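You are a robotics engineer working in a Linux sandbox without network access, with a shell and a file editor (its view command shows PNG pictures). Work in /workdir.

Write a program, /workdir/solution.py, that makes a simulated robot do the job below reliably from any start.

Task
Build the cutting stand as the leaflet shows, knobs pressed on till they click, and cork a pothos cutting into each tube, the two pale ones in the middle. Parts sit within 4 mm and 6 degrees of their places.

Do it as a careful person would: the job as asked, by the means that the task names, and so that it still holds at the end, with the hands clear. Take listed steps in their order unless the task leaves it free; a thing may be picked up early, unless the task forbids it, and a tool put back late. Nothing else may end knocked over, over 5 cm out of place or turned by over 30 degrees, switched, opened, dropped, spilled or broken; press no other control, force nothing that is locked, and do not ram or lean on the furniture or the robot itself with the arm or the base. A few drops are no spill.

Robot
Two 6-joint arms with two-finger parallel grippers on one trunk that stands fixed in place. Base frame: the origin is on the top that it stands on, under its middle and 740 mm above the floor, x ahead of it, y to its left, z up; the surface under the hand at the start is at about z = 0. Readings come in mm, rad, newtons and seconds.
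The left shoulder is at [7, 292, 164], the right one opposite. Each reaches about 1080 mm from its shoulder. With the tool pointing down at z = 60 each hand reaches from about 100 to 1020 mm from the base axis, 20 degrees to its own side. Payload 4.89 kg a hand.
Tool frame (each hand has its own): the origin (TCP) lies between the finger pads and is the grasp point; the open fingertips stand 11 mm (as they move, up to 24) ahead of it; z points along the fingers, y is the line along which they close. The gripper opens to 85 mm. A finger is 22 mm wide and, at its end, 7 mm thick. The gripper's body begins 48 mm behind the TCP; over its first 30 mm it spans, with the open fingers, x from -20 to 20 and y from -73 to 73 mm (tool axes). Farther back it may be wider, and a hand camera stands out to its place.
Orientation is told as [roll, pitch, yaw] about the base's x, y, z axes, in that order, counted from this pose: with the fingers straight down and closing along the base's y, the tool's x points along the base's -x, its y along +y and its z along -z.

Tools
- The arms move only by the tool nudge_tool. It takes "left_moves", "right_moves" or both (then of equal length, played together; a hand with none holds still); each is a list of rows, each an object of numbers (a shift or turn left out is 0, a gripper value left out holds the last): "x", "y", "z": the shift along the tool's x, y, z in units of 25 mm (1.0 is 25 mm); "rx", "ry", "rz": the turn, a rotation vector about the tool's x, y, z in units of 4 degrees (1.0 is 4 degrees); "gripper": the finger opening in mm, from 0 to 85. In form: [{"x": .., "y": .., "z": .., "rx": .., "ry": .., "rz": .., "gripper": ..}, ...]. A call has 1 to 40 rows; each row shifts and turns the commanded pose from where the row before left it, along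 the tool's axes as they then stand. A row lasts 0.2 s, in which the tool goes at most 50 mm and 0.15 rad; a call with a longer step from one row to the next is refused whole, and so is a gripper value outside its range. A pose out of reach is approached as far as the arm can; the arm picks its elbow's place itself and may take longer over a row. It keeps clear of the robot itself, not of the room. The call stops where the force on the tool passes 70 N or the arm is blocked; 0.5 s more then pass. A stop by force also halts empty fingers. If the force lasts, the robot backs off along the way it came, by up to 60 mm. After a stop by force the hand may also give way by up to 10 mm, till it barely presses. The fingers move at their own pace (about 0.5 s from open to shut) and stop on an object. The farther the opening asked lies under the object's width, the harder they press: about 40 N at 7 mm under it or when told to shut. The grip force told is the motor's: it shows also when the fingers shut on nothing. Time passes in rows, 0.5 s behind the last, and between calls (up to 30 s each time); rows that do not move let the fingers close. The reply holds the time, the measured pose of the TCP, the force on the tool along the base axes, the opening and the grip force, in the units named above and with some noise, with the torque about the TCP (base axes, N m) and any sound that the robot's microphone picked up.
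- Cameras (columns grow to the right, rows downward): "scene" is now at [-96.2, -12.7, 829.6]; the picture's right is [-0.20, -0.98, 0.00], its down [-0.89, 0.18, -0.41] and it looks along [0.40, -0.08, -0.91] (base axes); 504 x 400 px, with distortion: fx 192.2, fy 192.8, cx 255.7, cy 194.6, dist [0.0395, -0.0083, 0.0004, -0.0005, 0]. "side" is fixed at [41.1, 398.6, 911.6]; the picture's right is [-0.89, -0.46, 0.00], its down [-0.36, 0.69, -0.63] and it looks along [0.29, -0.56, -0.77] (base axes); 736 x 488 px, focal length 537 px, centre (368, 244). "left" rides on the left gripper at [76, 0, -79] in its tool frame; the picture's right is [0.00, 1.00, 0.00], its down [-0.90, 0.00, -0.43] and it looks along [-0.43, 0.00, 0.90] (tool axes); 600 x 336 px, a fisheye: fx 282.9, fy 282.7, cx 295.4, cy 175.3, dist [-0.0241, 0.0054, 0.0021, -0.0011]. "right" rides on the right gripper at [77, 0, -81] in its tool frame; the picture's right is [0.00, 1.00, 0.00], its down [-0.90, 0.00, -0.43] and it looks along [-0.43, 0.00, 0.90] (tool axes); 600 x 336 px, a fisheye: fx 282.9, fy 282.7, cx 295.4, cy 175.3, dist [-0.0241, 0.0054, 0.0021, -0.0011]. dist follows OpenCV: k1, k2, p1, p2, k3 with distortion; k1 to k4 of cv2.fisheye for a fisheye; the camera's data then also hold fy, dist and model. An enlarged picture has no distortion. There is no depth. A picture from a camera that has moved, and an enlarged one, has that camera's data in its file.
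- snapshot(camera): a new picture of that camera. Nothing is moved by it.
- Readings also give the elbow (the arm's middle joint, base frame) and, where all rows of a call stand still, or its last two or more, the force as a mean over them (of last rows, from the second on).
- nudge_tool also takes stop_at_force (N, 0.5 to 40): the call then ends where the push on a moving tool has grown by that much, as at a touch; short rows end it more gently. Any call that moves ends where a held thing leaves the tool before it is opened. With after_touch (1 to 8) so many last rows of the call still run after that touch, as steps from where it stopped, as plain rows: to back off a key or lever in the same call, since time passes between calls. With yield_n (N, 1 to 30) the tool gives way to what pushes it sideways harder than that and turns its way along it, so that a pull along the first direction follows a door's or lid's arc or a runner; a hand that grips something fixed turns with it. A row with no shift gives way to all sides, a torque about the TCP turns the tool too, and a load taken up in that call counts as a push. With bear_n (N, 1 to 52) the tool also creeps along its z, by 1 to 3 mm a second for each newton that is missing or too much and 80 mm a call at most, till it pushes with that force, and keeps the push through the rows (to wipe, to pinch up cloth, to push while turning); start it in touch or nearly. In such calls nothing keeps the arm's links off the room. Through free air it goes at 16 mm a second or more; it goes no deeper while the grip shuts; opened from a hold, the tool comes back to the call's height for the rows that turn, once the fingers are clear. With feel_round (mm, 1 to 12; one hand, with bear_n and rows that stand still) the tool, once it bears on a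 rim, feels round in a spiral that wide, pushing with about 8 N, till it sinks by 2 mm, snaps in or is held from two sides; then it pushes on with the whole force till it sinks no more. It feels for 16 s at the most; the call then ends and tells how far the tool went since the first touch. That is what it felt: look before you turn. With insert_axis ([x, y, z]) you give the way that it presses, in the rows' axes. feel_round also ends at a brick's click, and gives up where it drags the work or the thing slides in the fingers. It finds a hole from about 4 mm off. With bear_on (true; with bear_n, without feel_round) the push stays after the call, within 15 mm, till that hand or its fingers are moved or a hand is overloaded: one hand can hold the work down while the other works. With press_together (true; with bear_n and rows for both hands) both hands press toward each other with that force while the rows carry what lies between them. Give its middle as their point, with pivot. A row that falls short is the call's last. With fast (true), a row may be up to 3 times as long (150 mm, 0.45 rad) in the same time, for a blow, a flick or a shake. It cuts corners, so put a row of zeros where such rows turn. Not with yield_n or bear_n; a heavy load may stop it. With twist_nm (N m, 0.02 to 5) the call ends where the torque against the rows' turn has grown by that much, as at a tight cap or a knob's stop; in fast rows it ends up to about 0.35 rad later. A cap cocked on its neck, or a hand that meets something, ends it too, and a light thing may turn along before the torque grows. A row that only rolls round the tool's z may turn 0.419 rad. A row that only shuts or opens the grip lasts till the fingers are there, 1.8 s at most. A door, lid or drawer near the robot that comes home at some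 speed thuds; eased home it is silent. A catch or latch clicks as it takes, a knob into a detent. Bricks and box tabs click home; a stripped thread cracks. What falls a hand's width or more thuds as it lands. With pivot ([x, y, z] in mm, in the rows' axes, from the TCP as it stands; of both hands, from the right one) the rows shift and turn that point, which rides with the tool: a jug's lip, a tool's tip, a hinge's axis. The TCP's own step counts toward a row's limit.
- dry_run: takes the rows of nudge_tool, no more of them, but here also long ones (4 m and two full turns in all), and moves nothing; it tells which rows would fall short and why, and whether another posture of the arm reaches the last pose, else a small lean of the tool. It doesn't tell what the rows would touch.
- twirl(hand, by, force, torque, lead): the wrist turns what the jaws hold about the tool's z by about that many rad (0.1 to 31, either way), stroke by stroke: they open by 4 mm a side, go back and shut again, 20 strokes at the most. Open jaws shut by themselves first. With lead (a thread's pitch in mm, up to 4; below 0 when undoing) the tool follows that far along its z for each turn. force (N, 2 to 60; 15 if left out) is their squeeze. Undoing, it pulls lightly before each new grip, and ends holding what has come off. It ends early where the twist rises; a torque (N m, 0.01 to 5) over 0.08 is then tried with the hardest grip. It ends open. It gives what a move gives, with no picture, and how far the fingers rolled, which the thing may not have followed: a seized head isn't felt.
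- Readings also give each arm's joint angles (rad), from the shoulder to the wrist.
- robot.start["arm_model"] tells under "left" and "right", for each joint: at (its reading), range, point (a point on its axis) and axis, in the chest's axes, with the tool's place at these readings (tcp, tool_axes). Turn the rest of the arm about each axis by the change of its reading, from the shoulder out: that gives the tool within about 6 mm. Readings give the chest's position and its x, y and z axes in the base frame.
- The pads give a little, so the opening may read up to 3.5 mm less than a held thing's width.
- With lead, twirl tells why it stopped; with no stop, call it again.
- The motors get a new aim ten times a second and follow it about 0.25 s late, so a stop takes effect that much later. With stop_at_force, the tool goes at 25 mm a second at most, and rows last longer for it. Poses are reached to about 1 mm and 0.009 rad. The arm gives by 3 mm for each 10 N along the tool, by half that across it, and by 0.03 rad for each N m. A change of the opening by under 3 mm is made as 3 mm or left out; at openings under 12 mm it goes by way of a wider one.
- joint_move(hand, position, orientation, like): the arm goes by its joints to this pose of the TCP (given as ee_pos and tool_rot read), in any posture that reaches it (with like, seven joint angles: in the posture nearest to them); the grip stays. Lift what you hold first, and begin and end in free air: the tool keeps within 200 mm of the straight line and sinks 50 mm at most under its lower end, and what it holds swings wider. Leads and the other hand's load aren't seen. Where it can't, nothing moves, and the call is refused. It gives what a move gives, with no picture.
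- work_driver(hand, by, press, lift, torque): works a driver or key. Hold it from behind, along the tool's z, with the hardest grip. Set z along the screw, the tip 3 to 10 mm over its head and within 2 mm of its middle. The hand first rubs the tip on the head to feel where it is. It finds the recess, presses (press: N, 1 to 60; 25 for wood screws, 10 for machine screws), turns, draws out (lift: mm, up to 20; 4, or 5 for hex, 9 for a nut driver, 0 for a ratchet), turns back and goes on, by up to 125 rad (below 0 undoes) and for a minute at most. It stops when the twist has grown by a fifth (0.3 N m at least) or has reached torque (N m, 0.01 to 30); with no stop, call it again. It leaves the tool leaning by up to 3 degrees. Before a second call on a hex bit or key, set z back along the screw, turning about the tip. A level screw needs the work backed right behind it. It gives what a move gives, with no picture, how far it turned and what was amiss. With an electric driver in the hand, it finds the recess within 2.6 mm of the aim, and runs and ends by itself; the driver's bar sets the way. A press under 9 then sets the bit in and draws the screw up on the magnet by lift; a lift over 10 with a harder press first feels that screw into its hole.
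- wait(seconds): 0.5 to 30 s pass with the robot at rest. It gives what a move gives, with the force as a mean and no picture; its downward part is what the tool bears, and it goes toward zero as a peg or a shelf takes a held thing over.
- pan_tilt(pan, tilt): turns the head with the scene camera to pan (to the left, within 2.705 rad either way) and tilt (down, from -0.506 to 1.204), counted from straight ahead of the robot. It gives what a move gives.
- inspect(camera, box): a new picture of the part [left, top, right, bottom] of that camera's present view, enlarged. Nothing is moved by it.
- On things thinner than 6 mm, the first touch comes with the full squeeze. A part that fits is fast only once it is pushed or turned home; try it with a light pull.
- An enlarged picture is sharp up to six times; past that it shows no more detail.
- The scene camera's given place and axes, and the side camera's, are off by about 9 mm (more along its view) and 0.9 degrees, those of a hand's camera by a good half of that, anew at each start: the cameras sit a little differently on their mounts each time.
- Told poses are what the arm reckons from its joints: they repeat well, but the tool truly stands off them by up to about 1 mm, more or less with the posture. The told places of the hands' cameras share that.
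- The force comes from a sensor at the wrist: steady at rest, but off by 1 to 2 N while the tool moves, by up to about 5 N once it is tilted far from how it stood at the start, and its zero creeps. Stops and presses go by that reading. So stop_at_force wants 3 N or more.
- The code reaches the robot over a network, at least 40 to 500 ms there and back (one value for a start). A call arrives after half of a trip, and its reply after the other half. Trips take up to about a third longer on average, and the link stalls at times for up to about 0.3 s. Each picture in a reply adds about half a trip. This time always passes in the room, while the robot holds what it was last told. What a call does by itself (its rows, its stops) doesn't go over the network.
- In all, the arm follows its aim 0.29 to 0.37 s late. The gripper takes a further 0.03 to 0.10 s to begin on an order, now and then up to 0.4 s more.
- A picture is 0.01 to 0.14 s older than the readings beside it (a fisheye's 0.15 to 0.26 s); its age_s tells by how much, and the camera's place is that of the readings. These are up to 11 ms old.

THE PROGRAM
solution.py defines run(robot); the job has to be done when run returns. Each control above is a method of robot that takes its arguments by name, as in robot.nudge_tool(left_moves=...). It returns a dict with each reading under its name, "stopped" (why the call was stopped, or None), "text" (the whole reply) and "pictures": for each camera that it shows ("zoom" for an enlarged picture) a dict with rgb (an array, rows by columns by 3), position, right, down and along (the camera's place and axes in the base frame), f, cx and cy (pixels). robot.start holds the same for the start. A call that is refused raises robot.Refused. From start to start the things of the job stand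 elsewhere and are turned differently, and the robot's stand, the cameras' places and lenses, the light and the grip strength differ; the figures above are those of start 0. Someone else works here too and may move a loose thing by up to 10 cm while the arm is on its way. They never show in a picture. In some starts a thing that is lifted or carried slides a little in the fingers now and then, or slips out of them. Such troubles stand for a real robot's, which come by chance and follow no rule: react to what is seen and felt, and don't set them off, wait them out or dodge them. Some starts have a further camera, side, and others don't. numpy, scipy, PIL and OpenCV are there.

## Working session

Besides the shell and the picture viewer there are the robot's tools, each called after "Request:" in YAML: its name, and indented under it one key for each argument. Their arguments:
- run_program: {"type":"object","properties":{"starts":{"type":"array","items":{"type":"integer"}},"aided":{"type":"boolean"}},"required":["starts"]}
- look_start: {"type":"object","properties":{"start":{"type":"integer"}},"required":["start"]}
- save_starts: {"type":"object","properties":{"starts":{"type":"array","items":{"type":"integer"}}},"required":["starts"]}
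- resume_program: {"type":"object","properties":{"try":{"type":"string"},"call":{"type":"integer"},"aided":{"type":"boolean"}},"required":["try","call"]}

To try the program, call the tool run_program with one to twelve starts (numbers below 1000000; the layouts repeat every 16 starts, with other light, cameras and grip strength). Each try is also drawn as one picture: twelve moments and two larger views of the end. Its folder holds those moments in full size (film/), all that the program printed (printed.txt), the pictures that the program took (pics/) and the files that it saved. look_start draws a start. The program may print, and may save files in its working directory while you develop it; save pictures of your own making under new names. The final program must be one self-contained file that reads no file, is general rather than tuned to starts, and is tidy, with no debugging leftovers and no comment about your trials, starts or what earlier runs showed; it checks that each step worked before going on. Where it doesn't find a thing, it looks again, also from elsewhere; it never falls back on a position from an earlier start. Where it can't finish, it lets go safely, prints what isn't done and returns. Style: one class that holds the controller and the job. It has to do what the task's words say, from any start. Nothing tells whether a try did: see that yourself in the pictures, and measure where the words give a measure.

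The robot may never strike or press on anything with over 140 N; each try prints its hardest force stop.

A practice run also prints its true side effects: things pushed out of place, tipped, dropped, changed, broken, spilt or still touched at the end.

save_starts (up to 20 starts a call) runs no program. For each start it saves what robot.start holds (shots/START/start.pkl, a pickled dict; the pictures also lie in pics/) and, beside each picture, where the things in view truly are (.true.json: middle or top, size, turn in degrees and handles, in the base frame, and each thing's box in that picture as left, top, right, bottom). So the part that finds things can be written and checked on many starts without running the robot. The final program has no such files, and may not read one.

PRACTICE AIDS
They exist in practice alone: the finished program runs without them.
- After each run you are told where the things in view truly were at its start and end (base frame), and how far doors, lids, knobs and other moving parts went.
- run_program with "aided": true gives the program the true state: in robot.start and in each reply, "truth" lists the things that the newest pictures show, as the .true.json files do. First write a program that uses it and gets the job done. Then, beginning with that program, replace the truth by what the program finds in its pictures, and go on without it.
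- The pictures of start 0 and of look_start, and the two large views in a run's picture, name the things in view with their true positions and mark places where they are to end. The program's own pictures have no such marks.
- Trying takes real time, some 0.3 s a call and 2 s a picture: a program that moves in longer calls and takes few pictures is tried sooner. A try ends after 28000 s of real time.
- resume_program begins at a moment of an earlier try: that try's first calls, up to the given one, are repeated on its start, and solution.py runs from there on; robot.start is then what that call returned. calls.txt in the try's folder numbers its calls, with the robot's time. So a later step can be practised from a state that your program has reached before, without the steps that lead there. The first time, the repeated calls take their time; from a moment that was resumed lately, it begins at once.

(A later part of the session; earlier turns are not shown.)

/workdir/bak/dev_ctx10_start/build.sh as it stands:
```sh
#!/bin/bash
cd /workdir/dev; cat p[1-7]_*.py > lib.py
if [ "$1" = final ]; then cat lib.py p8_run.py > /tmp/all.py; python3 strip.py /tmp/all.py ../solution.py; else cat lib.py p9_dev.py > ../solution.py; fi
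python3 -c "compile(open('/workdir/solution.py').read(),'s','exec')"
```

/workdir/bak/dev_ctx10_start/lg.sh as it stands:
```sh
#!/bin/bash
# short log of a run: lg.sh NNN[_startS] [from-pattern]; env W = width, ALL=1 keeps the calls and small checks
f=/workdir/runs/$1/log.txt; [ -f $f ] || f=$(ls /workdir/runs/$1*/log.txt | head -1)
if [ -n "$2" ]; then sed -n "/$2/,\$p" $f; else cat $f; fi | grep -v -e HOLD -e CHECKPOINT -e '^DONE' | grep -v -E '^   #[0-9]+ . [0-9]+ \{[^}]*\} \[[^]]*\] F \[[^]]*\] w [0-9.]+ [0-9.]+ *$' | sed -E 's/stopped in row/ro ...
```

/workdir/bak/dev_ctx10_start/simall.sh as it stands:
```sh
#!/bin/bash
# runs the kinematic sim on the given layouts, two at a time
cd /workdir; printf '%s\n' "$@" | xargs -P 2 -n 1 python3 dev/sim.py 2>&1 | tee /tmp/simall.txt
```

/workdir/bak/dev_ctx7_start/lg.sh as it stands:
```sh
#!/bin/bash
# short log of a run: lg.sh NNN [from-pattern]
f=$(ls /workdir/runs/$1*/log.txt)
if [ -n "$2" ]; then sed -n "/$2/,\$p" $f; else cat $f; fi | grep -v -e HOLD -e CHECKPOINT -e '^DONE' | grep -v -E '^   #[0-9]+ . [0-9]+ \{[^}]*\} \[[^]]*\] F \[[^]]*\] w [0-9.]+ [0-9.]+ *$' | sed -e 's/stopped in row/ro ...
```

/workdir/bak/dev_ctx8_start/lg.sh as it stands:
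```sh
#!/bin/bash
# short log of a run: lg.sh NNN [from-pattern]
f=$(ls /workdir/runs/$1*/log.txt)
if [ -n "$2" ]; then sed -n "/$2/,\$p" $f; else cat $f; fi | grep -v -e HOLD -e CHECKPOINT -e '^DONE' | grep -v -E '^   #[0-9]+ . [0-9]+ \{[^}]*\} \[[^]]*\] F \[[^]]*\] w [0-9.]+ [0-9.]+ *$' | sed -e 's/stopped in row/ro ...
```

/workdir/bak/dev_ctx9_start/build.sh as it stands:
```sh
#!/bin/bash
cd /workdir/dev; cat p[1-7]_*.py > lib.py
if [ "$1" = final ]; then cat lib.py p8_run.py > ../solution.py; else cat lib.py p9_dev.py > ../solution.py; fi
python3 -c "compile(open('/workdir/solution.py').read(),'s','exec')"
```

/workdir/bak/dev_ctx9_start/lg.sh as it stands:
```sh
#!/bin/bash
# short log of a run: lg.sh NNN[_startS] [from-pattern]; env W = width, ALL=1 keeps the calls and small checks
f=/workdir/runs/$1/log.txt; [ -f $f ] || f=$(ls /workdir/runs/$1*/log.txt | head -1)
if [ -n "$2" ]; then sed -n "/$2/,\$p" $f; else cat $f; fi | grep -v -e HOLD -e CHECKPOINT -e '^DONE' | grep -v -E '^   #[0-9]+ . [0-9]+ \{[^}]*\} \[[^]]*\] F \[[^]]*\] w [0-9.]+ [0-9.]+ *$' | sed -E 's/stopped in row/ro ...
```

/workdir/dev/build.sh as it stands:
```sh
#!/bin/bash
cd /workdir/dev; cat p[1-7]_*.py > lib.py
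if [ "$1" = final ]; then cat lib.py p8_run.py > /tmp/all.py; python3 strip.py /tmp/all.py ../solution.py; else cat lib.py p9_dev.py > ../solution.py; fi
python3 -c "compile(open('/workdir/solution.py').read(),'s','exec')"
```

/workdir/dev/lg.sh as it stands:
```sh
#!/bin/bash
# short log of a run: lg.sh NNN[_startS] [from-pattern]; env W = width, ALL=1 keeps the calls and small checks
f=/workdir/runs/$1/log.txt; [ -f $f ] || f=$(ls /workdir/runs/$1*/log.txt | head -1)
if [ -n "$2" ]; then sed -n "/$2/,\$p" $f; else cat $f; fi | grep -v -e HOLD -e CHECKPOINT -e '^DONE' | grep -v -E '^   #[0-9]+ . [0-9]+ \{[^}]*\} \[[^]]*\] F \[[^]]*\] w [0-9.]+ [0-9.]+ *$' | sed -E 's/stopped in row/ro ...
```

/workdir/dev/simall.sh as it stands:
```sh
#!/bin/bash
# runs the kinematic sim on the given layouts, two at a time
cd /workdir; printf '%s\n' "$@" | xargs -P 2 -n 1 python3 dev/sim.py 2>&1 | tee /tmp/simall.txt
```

```bash
cd /workdir; dev/build.sh; timeout 575 dev/simall.sh 0 1 3 7 8 12 | sort -n
```

```text
0 160s aside 4 rake 1 shove 1 noway 0 notbrought 0 noput 0 | 
1 184s aside 6 rake 1 shove 5 noway 0 notbrought 0 noput 0 | 
3 117s aside 2 rake 0 shove 0 noway 0 notbrought 0 noput 0 | 
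7 123s aside 3 rake 0 shove 0 noway 0 notbrought 0 noput 0 | 
8 224s aside 7 rake 4 shove 3 noway 0 notbrought 0 noput 0 | 
12 156s aside 3 rake 0 shove 3 noway 0 notbrought 0 noput 0 | 
```

```bash
cd /workdir; for s in 40 45; do ALL=1 W=200 dev/lg.sh 042_start$s "STEP 0" | sed '/^STEP 3/,$d' | grep -E "reach|left to go|see hold|seated|first touch|ASIDE" | cut -c1-150; echo; done
```

```text
 reach upright 8 left w 36 58 tilt 60 (475.7 -161.5 28.1|z -0.05 0.50 -0.87) score 3.38 [ 0. 0. 60.]
 left to go 14.7 [-0.7 -0.2]
 see hold 3 0.68 [-1.8 0.8 0.6 -0.1 -0.2 0.3] [(0.68, 0), (0.62, 4), (0.45, 8), (0.37, 25), (0.3, 25), (0.23, 47), (0.3, 40), (0.23, 62), (0.2, 50), (
 left to go -0.1 [0.4 0.2]
 seated upright 8 1 0.86 [ 0.1 0.5 -0.1 -0.9 -0.1 0.1]
 reach upright 9 right w 36 58 tilt 50 (476.3 57.2 27.1|z 0.10 -0.64 -0.77) score 2.65 [ 0. 0. 60.]
 left to go 17.9 [-0.5 0.6]
 see hold 1 0.64 [ 0.8 0.2 1.1 -0. 1.1 0. ] [(0.64, 1), (0.53, 16), (0.47, 15), (0.4, 31), (0.36, 29), (0.27, 46), (0.31, 43), (0.23, 59), (0.21, 55),
 left to go 17.7 [0.6 0.4]
 left to go 1.6 [-0.1 -0.9]
 seated upright 9 1 0.72 [ 0. -0.4 0.8 0.3 0.1 -0. ]
 reach rail 7 left w 46 68 tilt 0 (216.3 -65.8 24.3|z 0.00 0.00 -1.00) score 4.0 [ 0. 0. 60.]
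 left to go -0.3 [-0.2 -0.1]
 seated rail 7 1 0.7 [-0.3 -0.4 0.1 0.3 0. -0.3]

 reach upright 8 left w 36 58 tilt 60 (477.4 -182.5 28.1|z -0.05 0.50 -0.87) score 3.07 [ 0. 0. 60.]
 left to go 19.1 [-0.8 0. ]
 see hold 2 0.7 [-5.1 -0.8 13.6 -0.2 -8.9 -0.4] [(0.54, 2), (0.7, 9), (0.45, 15), (0.32, 27), (0.42, 27), (0.32, 49), (0.38, 40), (0.35, 64), (0.31, 4
 see hold 3 0.69 [ 0.4 -0.1 -0.1 0. 0.4 -0.1] [(0.69, 0), (0.47, 8), (0.53, 7), (0.37, 25), (0.33, 28), (0.3, 45), (0.31, 38), (0.23, 64), (0.21, 60),
 left to go 15.9 [-0.2 -0.7]
 left to go 13.6 [2.4 0.9]
 left to go -2.8 [0.8 3.2]
 seated upright 8 1 0.78 [ 0.4 0.3 -0.5 -0.8 0.1 0.2]
ASIDE upright 9 1.06
 reach upright 9 right w 36 58 tilt 90 (473.5 88.0 25.6|z 0.00 -0.00 -1.00) score 1.06 [ 0. 0. 60.]
 reach upright 9 right w 36 58 tilt 60 (480.7 27.8 28.1|z 0.01 -0.50 -0.87) score 3.14 [ 0. 0. 60.]
 left to go 1.3 [ 0.2 -0.5]
 seated upright 9 1 0.78 [-0.1 -0.3 0.4 0.6 0.1 -0. ]
 reach rail 7 right w 46 68 tilt 0 (155.2 -47.8 24.3|z 0.00 0.00 -1.00) score 3.38 [ 0. 0. 60.]
 left to go -0.3 [-0.1 -0.1]
 seated rail 7 1 0.85 [ 0. -0.5 0.5 -0.1 0.1 -0.4]
```

```bash
cd /workdir && cat dev/build.sh && dev/build.sh final && wc -l solution.py && python dev/lint.py solution.py
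```

```text
#!/bin/bash
cd /workdir/dev; cat p[1-7]_*.py > lib.py
if [ "$1" = final ]; then cat lib.py p8_run.py > /tmp/all.py; python3 strip.py /tmp/all.py ../solution.py; else cat lib.py p9_dev.py > ../solution.py; fi
python3 -c "compile(open('/workdir/solution.py').read(),'s','exec')"
2307 solution.py
unused local pushed swing
unused local keel_balls side
unused local pad_balls tip
unused local pad_balls half
unused local pad_balls s
unused local hand_balls knuckle
unused local hand_balls outer
unused local lathe a
unused local oblong s
unused local fit reach
unused local calibrate reach
unused local grasp_set G
unused local filling radius
unused local matches wider
unused local fit_tube heights
unused local travel marks
unused local viewpoints slants
unused local look across
unused local openness narrow
unused local shove take
unused local press tips
unused local cuttings_near balls
unused local check_cuttings views
unknown attrs set()
unused methods/attrs {'work'}
unused globals ['run']
long lines 18 lines 2307
```

```bash
cd /workdir && wc -c solution.py && sed -n 1,420p solution.py
```

```text
127200 solution.py
"""Builds the cutting stand of the leaflet and corks a pothos cutting into each tube.

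Lengths are in mm, angles in rad unless a name says degrees. A pose is a 4 x 4 matrix in the base frame.
"""
import itertools
from types import SimpleNamespace

import cv2
import numpy as np
from scipy import ndimage
from scipy.spatial.transform import Rotation

X, Y, Z = np.eye(3)
HANDS = ("left", "right")
FINGERS_DOWN = np.diag([-1.0, 1.0, -1.0])


# ---------------------------------------------------------------- poses

def unit(v):
    return v / (np.linalg.norm(v, axis=-1, keepdims=True) + 1e-12)


def turn(axis, degrees):
    return Rotation.from_rotvec(unit(np.asarray(axis, float)) * np.radians(degrees)).as_matrix()


def pose(place=(0, 0, 0), axes=None):
    T = np.eye(4)
    T[:3, 3] = place
    if axes is not None:
        T[:3, :3] = axes
    return T


def flat_pose(x, y, z, degrees):
    return pose((x, y, z), turn(Z, degrees))


def yaw_of(T):
    return np.degrees(np.arctan2(T[1, 0], T[0, 0]))


def carry(T, points):
    """Points given in the frame T, told in T's parent frame."""
    return np.asarray(points, float) @ T[:3, :3].T + T[:3, 3]


def shifted(T, by):
    T = T.copy()
    T[..., :3, 3] += by
    return T


def axes_along(z, x_hint=X):
    """Right-handed axes with the given z, and x as near the hint as can be."""
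    z = unit(np.asarray(z, float))
    y = np.cross(z, x_hint)
    y = unit(y if np.linalg.norm(y) > 1e-3 else np.cross(z, np.roll(x_hint, 1) + 0.1))
    return np.column_stack([np.cross(y, z), y, z])


def level_ways(T, step):
    """Level directions, this many degrees apart, from the one that T's z leans to."""
    return [turn(Z, degrees) @ unit(T[:3, 2] * (1, 1, 0) + 1e-3 * X) for degrees in range(0, 360, step)]


def angle_between(a, b):
    return np.degrees(np.arccos(np.clip(np.sum(unit(a) * unit(b), axis=-1), -1, 1)))


def apart(A, B):
    """Distance (mm) and turn (degrees) between two poses."""
    return (np.linalg.norm(A[:3, 3] - B[:3, 3]),
            np.degrees(Rotation.from_matrix(A[:3, :3].T @ B[:3, :3]).magnitude()))


def between(A, B, shares):
    """Poses at these shares of the straight way from A to B."""
    shares = np.asarray(shares, float)[:, None]
    spin = Rotation.from_matrix(A[:3, :3].T @ B[:3, :3]).as_rotvec()
    T = np.tile(np.eye(4), (len(shares), 1, 1))
    T[:, :3, :3] = A[:3, :3] @ Rotation.from_rotvec(shares * spin).as_matrix()
    T[:, :3, 3] = A[:3, 3] + shares * (B[:3, 3] - A[:3, 3])
    return T


def track(T, shifts):
    """Poses along the straight ways from T through these shifts of it."""
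    path = np.vstack([np.linspace(a, b, 7) for a, b in zip([0 * X, *shifts], shifts)])
    return shifted(np.tile(T, (len(path), 1, 1)), path)


def pushed(T, point, pivot, shift):
    """The poses of a thing that is pushed at the point by this shift; it swings round a pivot that drags on the top."""
    lever = (point - pivot) * (1, 1, 0) if pivot is not None else 1e6 * X
    swing = np.degrees(np.arcsin(np.clip(np.cross(lever, shift)[2] / (lever @ lever + 900), -0.8, 0.8)))
    return np.stack([pose(point + k * shift, turn(Z, k * swing)) @ pose(-point) @ T for k in np.linspace(0, 1, 5)])


def in_rows(poses):
    """The poses after the first, with more put in where a step is too long for one row."""
    counts = [int(np.max(np.divide(apart(A, B), (49, 8.4)))) + 1 for A, B in zip(poses, poses[1:])]
    return np.concatenate([between(A, B, np.arange(1, n + 1) / n) for A, B, n in zip(poses, poses[1:], counts)])


def row_between(A, B):
    """The row of nudge_tool that takes the tool from pose A to pose B."""
    shift = A[:3, :3].T @ (B[:3, 3] - A[:3, 3]) / 25
    spin = np.degrees(Rotation.from_matrix(A[:3, :3].T @ B[:3, :3]).as_rotvec()) / 4
    return dict(zip(("x", "y", "z", "rx", "ry", "rz"), map(float, (*shift, *spin))))


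# ---------------------------------------------------------------- the arm and what it may hit

def other(hand):
    return HANDS[hand == "left"]


def nearer_hand(place):
    return "left" if place[1] > 0 else "right"


def make_arm(hand, start):
    model = start["arm_model"][hand]
    point, axis = np.array(model["point"]), np.array(model["axis"])
    across = axis[1]
    upper = point[3] - point[0] - across * ((point[3] - point[0]) @ across)
    wrist = abs((point[6] - point[5]) @ axis[5])
    return SimpleNamespace(
        sign=1 if hand == "right" else -1, base=point[0] + start["chest position"],
        limits=np.array(model["range"])[[0, 1, 3, 4, 5, 6]], upper=np.linalg.norm(upper),
        fore=np.linalg.norm(point[4] - point[3]), side=abs((point[5] - point[0]) @ across), wrist=wrist,
        tool=abs((model["tcp"] - point[5]) @ axis[6]))


def joints_for(arm, T):
    """Joint angles for tool poses (n, 4, 4), elbow up, and which of them are well within the arm's range."""
    x, z = T[:, :3, 0], T[:, :3, 2]
    wrist = T[:, :3, 3] - arm.tool * z - arm.base
    out2 = wrist[:, 0] ** 2 + wrist[:, 1] ** 2 - arm.side ** 2
    out = np.sqrt(np.maximum(out2, 1))
    swing = np.arctan2(wrist[:, 1], wrist[:, 0]) - np.arctan2(arm.sign * arm.side, out)
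    swing = (swing + np.pi) % (2 * np.pi) - np.pi
    ahead = np.column_stack([np.cos(swing), np.sin(swing), 0 * swing])
    across = np.cross(Z, ahead)
    bend = np.arccos(np.clip(arm.sign * np.sum(across * z, 1), -1, 1))
    pitch = np.arctan2(-np.sum(z * ahead, 1), -z[:, 2])
    link = ahead * np.cos(pitch)[:, None] - Z * np.sin(pitch)[:, None]
    r, h = out - arm.wrist * np.cos(pitch), wrist[:, 2] + arm.wrist * np.sin(pitch)
    cosine = (r * r + h * h - arm.upper ** 2 - arm.fore ** 2) / (2 * arm.upper * arm.fore)
    elbow = np.arccos(np.clip(cosine, -1, 1))
    lift = np.arctan2(r, h) - np.arctan2(arm.fore * np.sin(elbow), arm.upper + arm.fore * np.cos(elbow))
    low = arm.limits[3, 0] - 0.15
    nod = (lift + elbow - pitch - low) % (2 * np.pi) + low
    roll = arm.sign * np.arctan2(-np.sum(x * np.cross(z, link), 1), -np.sum(x * link, 1))
    Q = np.column_stack([arm.sign * swing, lift, elbow, nod, bend, roll])
    inside = np.all((Q > arm.limits[:, 0] + 0.08) & (Q < arm.limits[:, 1] - 0.08), axis=1)
    return Q, inside & (out2 > 70 ** 2) & (elbow > 0.3) & (np.sin(bend) > 0.35)


def arm_at(arm, Q):
    """Tool poses and the places of the arm's joints for joint angles (n, 6)."""
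    swing, lift, elbow, nod, bend, roll = (Q[:, [k]] for k in range(6))
    ahead = np.hstack([np.cos(swing), arm.sign * np.sin(swing), 0 * swing])
    side = arm.sign * np.cross(Z, ahead)
    knee = arm.base + arm.upper * (ahead * np.sin(lift) + Z * np.cos(lift))
    fore = knee + arm.fore * (ahead * np.sin(lift + elbow) + Z * np.cos(lift + elbow))
    pitch = lift + elbow - nod
    link = ahead * np.cos(pitch) - Z * np.sin(pitch)
    z = side * np.cos(bend) - (ahead * np.sin(pitch) + Z * np.cos(pitch)) * np.sin(bend)
    x = -link * np.cos(roll) - arm.sign * np.cross(z, link) * np.sin(roll)
    wrist = fore + arm.side * side + arm.wrist * link
    T = np.tile(np.eye(4), (len(Q), 1, 1))
    T[:, :3] = np.stack([x, np.cross(z, x), z, wrist + arm.tool * z], axis=2)
    return T, SimpleNamespace(side=side, knee=knee, fore=fore, link=link, wrist=wrist, z=z)


def arm_rods(arm, joints):
    """The arm up to the gripper as (from, to, radius, number of balls)."""
    j, base = joints, arm.base + 0 * joints.side
    return [(base + 70 * j.side, base + 155 * j.side, 62, 3),
            (base + 138 * j.side, j.knee + 138 * j.side, 50, 9),
            (j.knee + 150 * j.side, j.knee + 10 * j.side, 62, 4),
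            (j.knee + 7 * j.side, j.fore + 7 * j.side + 0.05 * (j.fore - j.knee), 50, 10),
            (j.fore - 15 * j.side, j.fore + arm.side * j.side, 44, 5),
            (j.wrist - (arm.wrist + 18) * j.link, j.wrist, 43, 4),
            (j.wrist - 18 * j.z, j.wrist + 75 * j.z, 42, 4)]


def arm_balls(rods):
    """The rods of arm_rods as the centres (n, m, 3) and radii of balls."""
    balls = [(a + k * (b - a), radius) for a, b, radius, count in rods for k in np.linspace(0, 1, count)]
    return np.stack([centre for centre, _ in balls], 1), np.array([radius for _, radius in balls], float)


def keel_balls(arm, joints):
    """The underside of the shoulder's housing, which sweeps low over the top, as arm_balls gives them."""
    side = joints.side
    ribs = [(49, a, 120, 197) for a in (-0.6, 0, 0.6)] + [(67, a, 95, 148) for a in (-0.9, 0.9)]
    ribs = [(arm.base + out * (np.sin(a) * np.cross(Z, side) - np.cos(a) * Z), first, last) for out, a, first, last in ribs]
    return arm_balls([(start + first * side, start + last * side, 23, 4) for start, first, last in ribs])


def fingertip(opening):
    """How far the fingertips stand ahead of the TCP at this opening."""
    return 24.3 - 57.15 + np.sqrt(57.15 ** 2 - (opening / 2 - 6.2) ** 2)


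def pad_balls(opening):
    """The finger ends as balls (x, y, z, radius) in the tool frame."""
    tip, half, balls = fingertip(opening), opening / 2, []
    for s in (-1, 1):
        balls += [(x, s * (half + y), tip - 1.2, 1.2) for x in (-9.8, 9.8) for y in (1.2, 5.8)]
        balls += [(x, s * (half + 3.5), tip - 3.5, 3.5) for x in (-7.5, -2.5, 2.5, 7.5)]
        balls += [(x, s * (half + 7), tip - z, 7) for x in (-4.5, 4.5) for z in (12, 21, 30)]
    return np.array(balls)


def hand_balls(opening):
    """The gripper behind the finger ends, with its camera, as balls in the tool frame."""
    tip, half = fingertip(opening), opening / 2
    balls = [(0, 0, -118, 40), (0, 0, -145, 40), (-44, 0, -94, 20), (-44, 0, -114, 20), (80, 0, -100, 23),
             (52, 0, -117, 13), (0, 0, -67, 22)]
    for s in (-1, 1):
        knuckle = np.array([0, s * (half + 24), tip - 49])
        outer = np.array([0, s * (59 + 0.11 * opening), -72 - 0.18 * opening])
        balls += [(*(knuckle + k * (outer - knuckle)), 9) for k in (0, 0.33, 0.67, 1)]
        balls += [(x, s * (half + 8), tip - 42, 9) for x in (-7, 7)]
        balls += [(x, s * (half / 2 + 11), tip / 2 - 55, 9) for x in (-11, 11)]
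        balls += [(0, s * 20, -70, 23), (0, s * 26, -90, 23)]
    return np.array(balls, float) + (0, 0, 0, 1.5)


def placed_balls(T, balls):
    return balls[:, :3] @ T[:, :3, :3].transpose(0, 2, 1) + T[:, None, :3, 3]


def lowest(T, balls):
    return (placed_balls(T, balls)[..., 2] - balls[:, 3]).min(1)


def block(T, half, rounding=0.0):
    """An obstacle: a box about the pose T, grown by a radius."""
    return T, np.asarray(half, float), rounding


def rod(a, b, radius):
    a, b = np.asarray(a, float), np.asarray(b, float)
    return block(pose((a + b) / 2, axes_along(b - a + 1e-6)), (0, 0, np.linalg.norm(b - a) / 2), radius)


def ball_blocks(T, balls, spare):
    return [block(T @ pose(ball[:3]), 0 * X, ball[3] + spare) for ball in balls]


def gap(centres, radii, blocks):
    """The least distance between each set of balls (n, m, 3) and the blocks."""
    least = np.full(len(centres), 1e3)
    if not centres.size:
        return least
    middle = centres.mean(1)
    spread = (np.linalg.norm(centres - middle[:, None], axis=2) + radii).max(1)
    for T, half, rounding in blocks:
        rough = np.linalg.norm(np.maximum(np.abs((middle - T[:3, 3]) @ T[:3, :3]) - half, 0), axis=1)
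        near = np.flatnonzero(rough - spread - rounding < 60)
        if len(near):
            q = np.abs((centres[near] - T[:3, 3]) @ T[:3, :3]) - half
            d = np.linalg.norm(np.maximum(q, 0), axis=2) + np.minimum(q.max(2), 0) - rounding - radii
            least[near] = np.minimum(least[near], d.min(1))
    return least


def hits(origin, rays, blocks):
    """How many ray lengths from the origin each ray first meets a block."""
    nearest = np.full(rays.shape[:-1], 5000, np.float32)
    for T, half, rounding in blocks:
        start, way = (origin - T[:3, 3]) @ T[:3, :3], rays @ T[:3, :3] + 1e-9
        a, b = (-half - 0.85 * rounding - start) / way, (half + 0.85 * rounding - start) / way
        enter, leave = np.minimum(a, b).max(-1), np.maximum(a, b).min(-1)
        np.minimum(nearest, np.where((enter < leave) & (enter > 0), enter, 5000), out=nearest, casting="unsafe")
    return nearest


def rod_gap(centres, radii, a, b, radius):
    """The least distance between each set of balls and its own rod from a to b."""
    along = (b - a)[:, None]
    share = np.clip(np.sum((centres - a[:, None]) * along, 2) / np.sum(along * along, 2), 0, 1)
    return (np.linalg.norm(centres - a[:, None] - share[..., None] * along, axis=2) - radii - radius).min(1)


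def trunk_blocks(arms):
    """The head's mast and the feet of the arms."""
    blocks = [rod((0, 0, 0), (0, 0, 30), 50), block(pose((-18, 0, 78)), (92, 28, 22), 4),
              rod((0, 0, 90), (-155, 0, 760), 26), rod((-130, 0, 830), (-130, 0, 880), 80)]
    for arm in arms:
        blocks += [rod(arm.base * (1, 1, 0), arm.base + 10 * Z, 62), rod(arm.base * (1, 1, 0) - 30 * Z, arm.base * (1, 1, 0), 78)]
    return blocks


def guard_blocks(arms):
    """The room round the mast and the arms' feet that the robot itself keeps free."""
    feet = [rod(arm.base * (1, 1, 0), arm.base * (1, 1, top), radius) for arm in arms for top, radius in ((1, 92), (0, 108))]
    return feet + [rod((-37, 0, 250), (-155, 0, 760), 42)]


def wall_blocks(back=675, right=-540):
    """The walls behind and to the right of the top; as near as they may be, where they aren't known."""
    return [block(pose((back + 497, 0, 0)), (500, 3000, 3000)), block(pose((0, right - 497, 0)), (3000, 500, 3000))]


def joint_span(a, b):
    """How far sets of joint angles are apart, in steps that move the hand by some 15 mm."""
    return np.linalg.norm((np.asarray(b) - a) * (55, 55, 40, 25, 22, 14), axis=-1)


def connect(first, last, free_part, waypoint, tries):
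    """A way between two sets of joint angles: a tree of corners grows from each, till the two meet; else None.

    free_part(a, b) gives the straight way from a to b as far as it is free; waypoint tells where to grow to.
    """
    def open_between(a, b):
        way = free_part(a, b)
        return len(way) > 0 and np.allclose(way[-1], b)

    def nearest(tree, target):
        return [tree[k] for k in np.argsort(joint_span([branch[-1] for branch in tree], target))]

    def shortened(corners):
        corners = [q for a, b in zip(corners, corners[1:]) for q in np.linspace(a, b, 3)[:-1]] + corners[-1:]
        kept = corners[:1]
        while len(corners) > 1:
            corners = corners[next((k for k in range(len(corners) - 1, 1, -1) if open_between(corners[0], corners[k])), 1):]
            kept.append(corners[0])
        return kept

    trees, corners = ([[first]], [[last]]), [first, last] if open_between(first, last) else None
    for turns, side in itertools.product(range(tries), (0, 1)):
        if corners:
            break
        target = waypoint(turns, trees[side][(turns > 2) * turns * 7919 % len(trees[side])][-1])
        branch = nearest(trees[side], target)[0]
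        way = free_part(branch[-1], target)
        if len(way) > 3:
            branch = [*branch, way[-1 if np.allclose(way[-1], target) else -3]]
            trees[side].append(branch)
            met = next((b for b in nearest(trees[1 - side], branch[-1])[:2] if open_between(branch[-1], b[-1])), None)
            corners = met and shortened(shortened(branch + met[::-1])[::-1])[::2 * side - 1]
    return corners and np.vstack([np.linspace(a, b, int(joint_span(a, b)) + 2) for a, b in zip(corners, corners[1:])])


# ---------------------------------------------------------------- pictures

ZOOM = [130, 0, 460, 330]

# Colours after white balance: the range of the hue in degrees, and that of the saturation.
TINTS = {"walnut": (52, 115, 0.11, 0.8), "beech": (41, 57, 0.33, 0.78), "pine": (31, 52, 0.2, 0.66),
         "cork": (33, 56, 0.25, 0.75), "brass": (8, 31, 0.45, 2), "green": (-50, 3, 0.2, 3),
         "skirting": (28, 64, 0.42, 3)}


def told_camera(picture):
    axes = np.column_stack([picture["right"], picture["down"], picture["along"]])
    return pose(picture["position"], Rotation.from_matrix(axes).as_matrix())


def colour_cast(rgb):
    """The colour of the grey top, which fills most of a picture from above."""
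    logs = np.log(cv2.blur(rgb.astype(np.float32), (5, 5))[::4, ::4].reshape(-1, 3) + 1)
    logs = logs[logs[:, 1] > np.median(logs[:, 1]) - 0.5]
    logs -= logs[:, [1]]
    middle = np.median(logs, 0)
    for width in (0.1, 0.05, 0.04):
        off = np.linalg.norm(logs - middle, axis=1)
        middle = logs[off <= max(width, off.min())].mean(0)
    return np.exp(middle)


def make_view(picture, eye, hidden=()):
    """A picture with its camera; hidden lists sets of balls (x, y, z, radius) whose outlines are masked out."""
    if eye.cast is None:
        eye.cast = colour_cast(picture["rgb"])
    rgb = cv2.GaussianBlur((picture["rgb"] / eye.cast).astype(np.float32), (0, 0), 0.8)
    view = SimpleNamespace(rgb=rgb, told=told_camera(picture), eye=eye, f=picture["f"], maps={},
                           centre=np.array([picture["cx"], picture["cy"]]) - 0.5, seen=np.ones(rgb.shape[:2], np.uint8))
    veil(view, [])
    for balls in hidden:
        uv, depth = project(view, balls[:, :3])
        for middle, z, radius in zip(uv, depth, balls[:, 3]):
            if z > 1.5 * radius and np.abs(middle).max() < 5000:
                cv2.circle(view.seen, tuple(middle.astype(int)), int(radius * view.f / z) + 1, 0, -1)
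    return view


def camera(view):
    return view.told @ view.eye.fix


def project(view, points):
    C = camera(view)
    local = (np.asarray(points, float) - C[:3, 3]) @ C[:3, :3]
    depth = local[..., 2]
    return local[..., :2] * (view.f / np.maximum(depth, 1))[..., None] + view.centre, depth


def sample(image, uv):
    """The image's values at these pixels; zero outside."""
    flat = uv.reshape(-1, 2).astype(np.float32)
    count = len(flat)
    flat = np.pad(np.clip(flat, -9, 9999), ((0, 1024 - count % 1024), (0, 0))).reshape(-1, 1024, 2)
    values = cv2.remap(image, flat, None, cv2.INTER_LINEAR)
    return values.reshape(-1, *image.shape[2:])[:count].reshape(uv.shape[:-1] + image.shape[2:])


def veil(view, blocks):
    """Notes how far the view reaches at each pixel before one of these blocks hides what lies behind."""
    rows, columns = np.mgrid[:view.seen.shape[0]:3, :view.seen.shape[1]:3]
    C = camera(view)
    rays = np.dstack([(np.dstack([columns, rows]) - view.centre) / view.f, 1 + 0 * rows]) @ C[:3, :3].T
    view.depth = cv2.erode(hits(C[:3, 3], rays, blocks), np.ones((2, 2), np.uint8))
```

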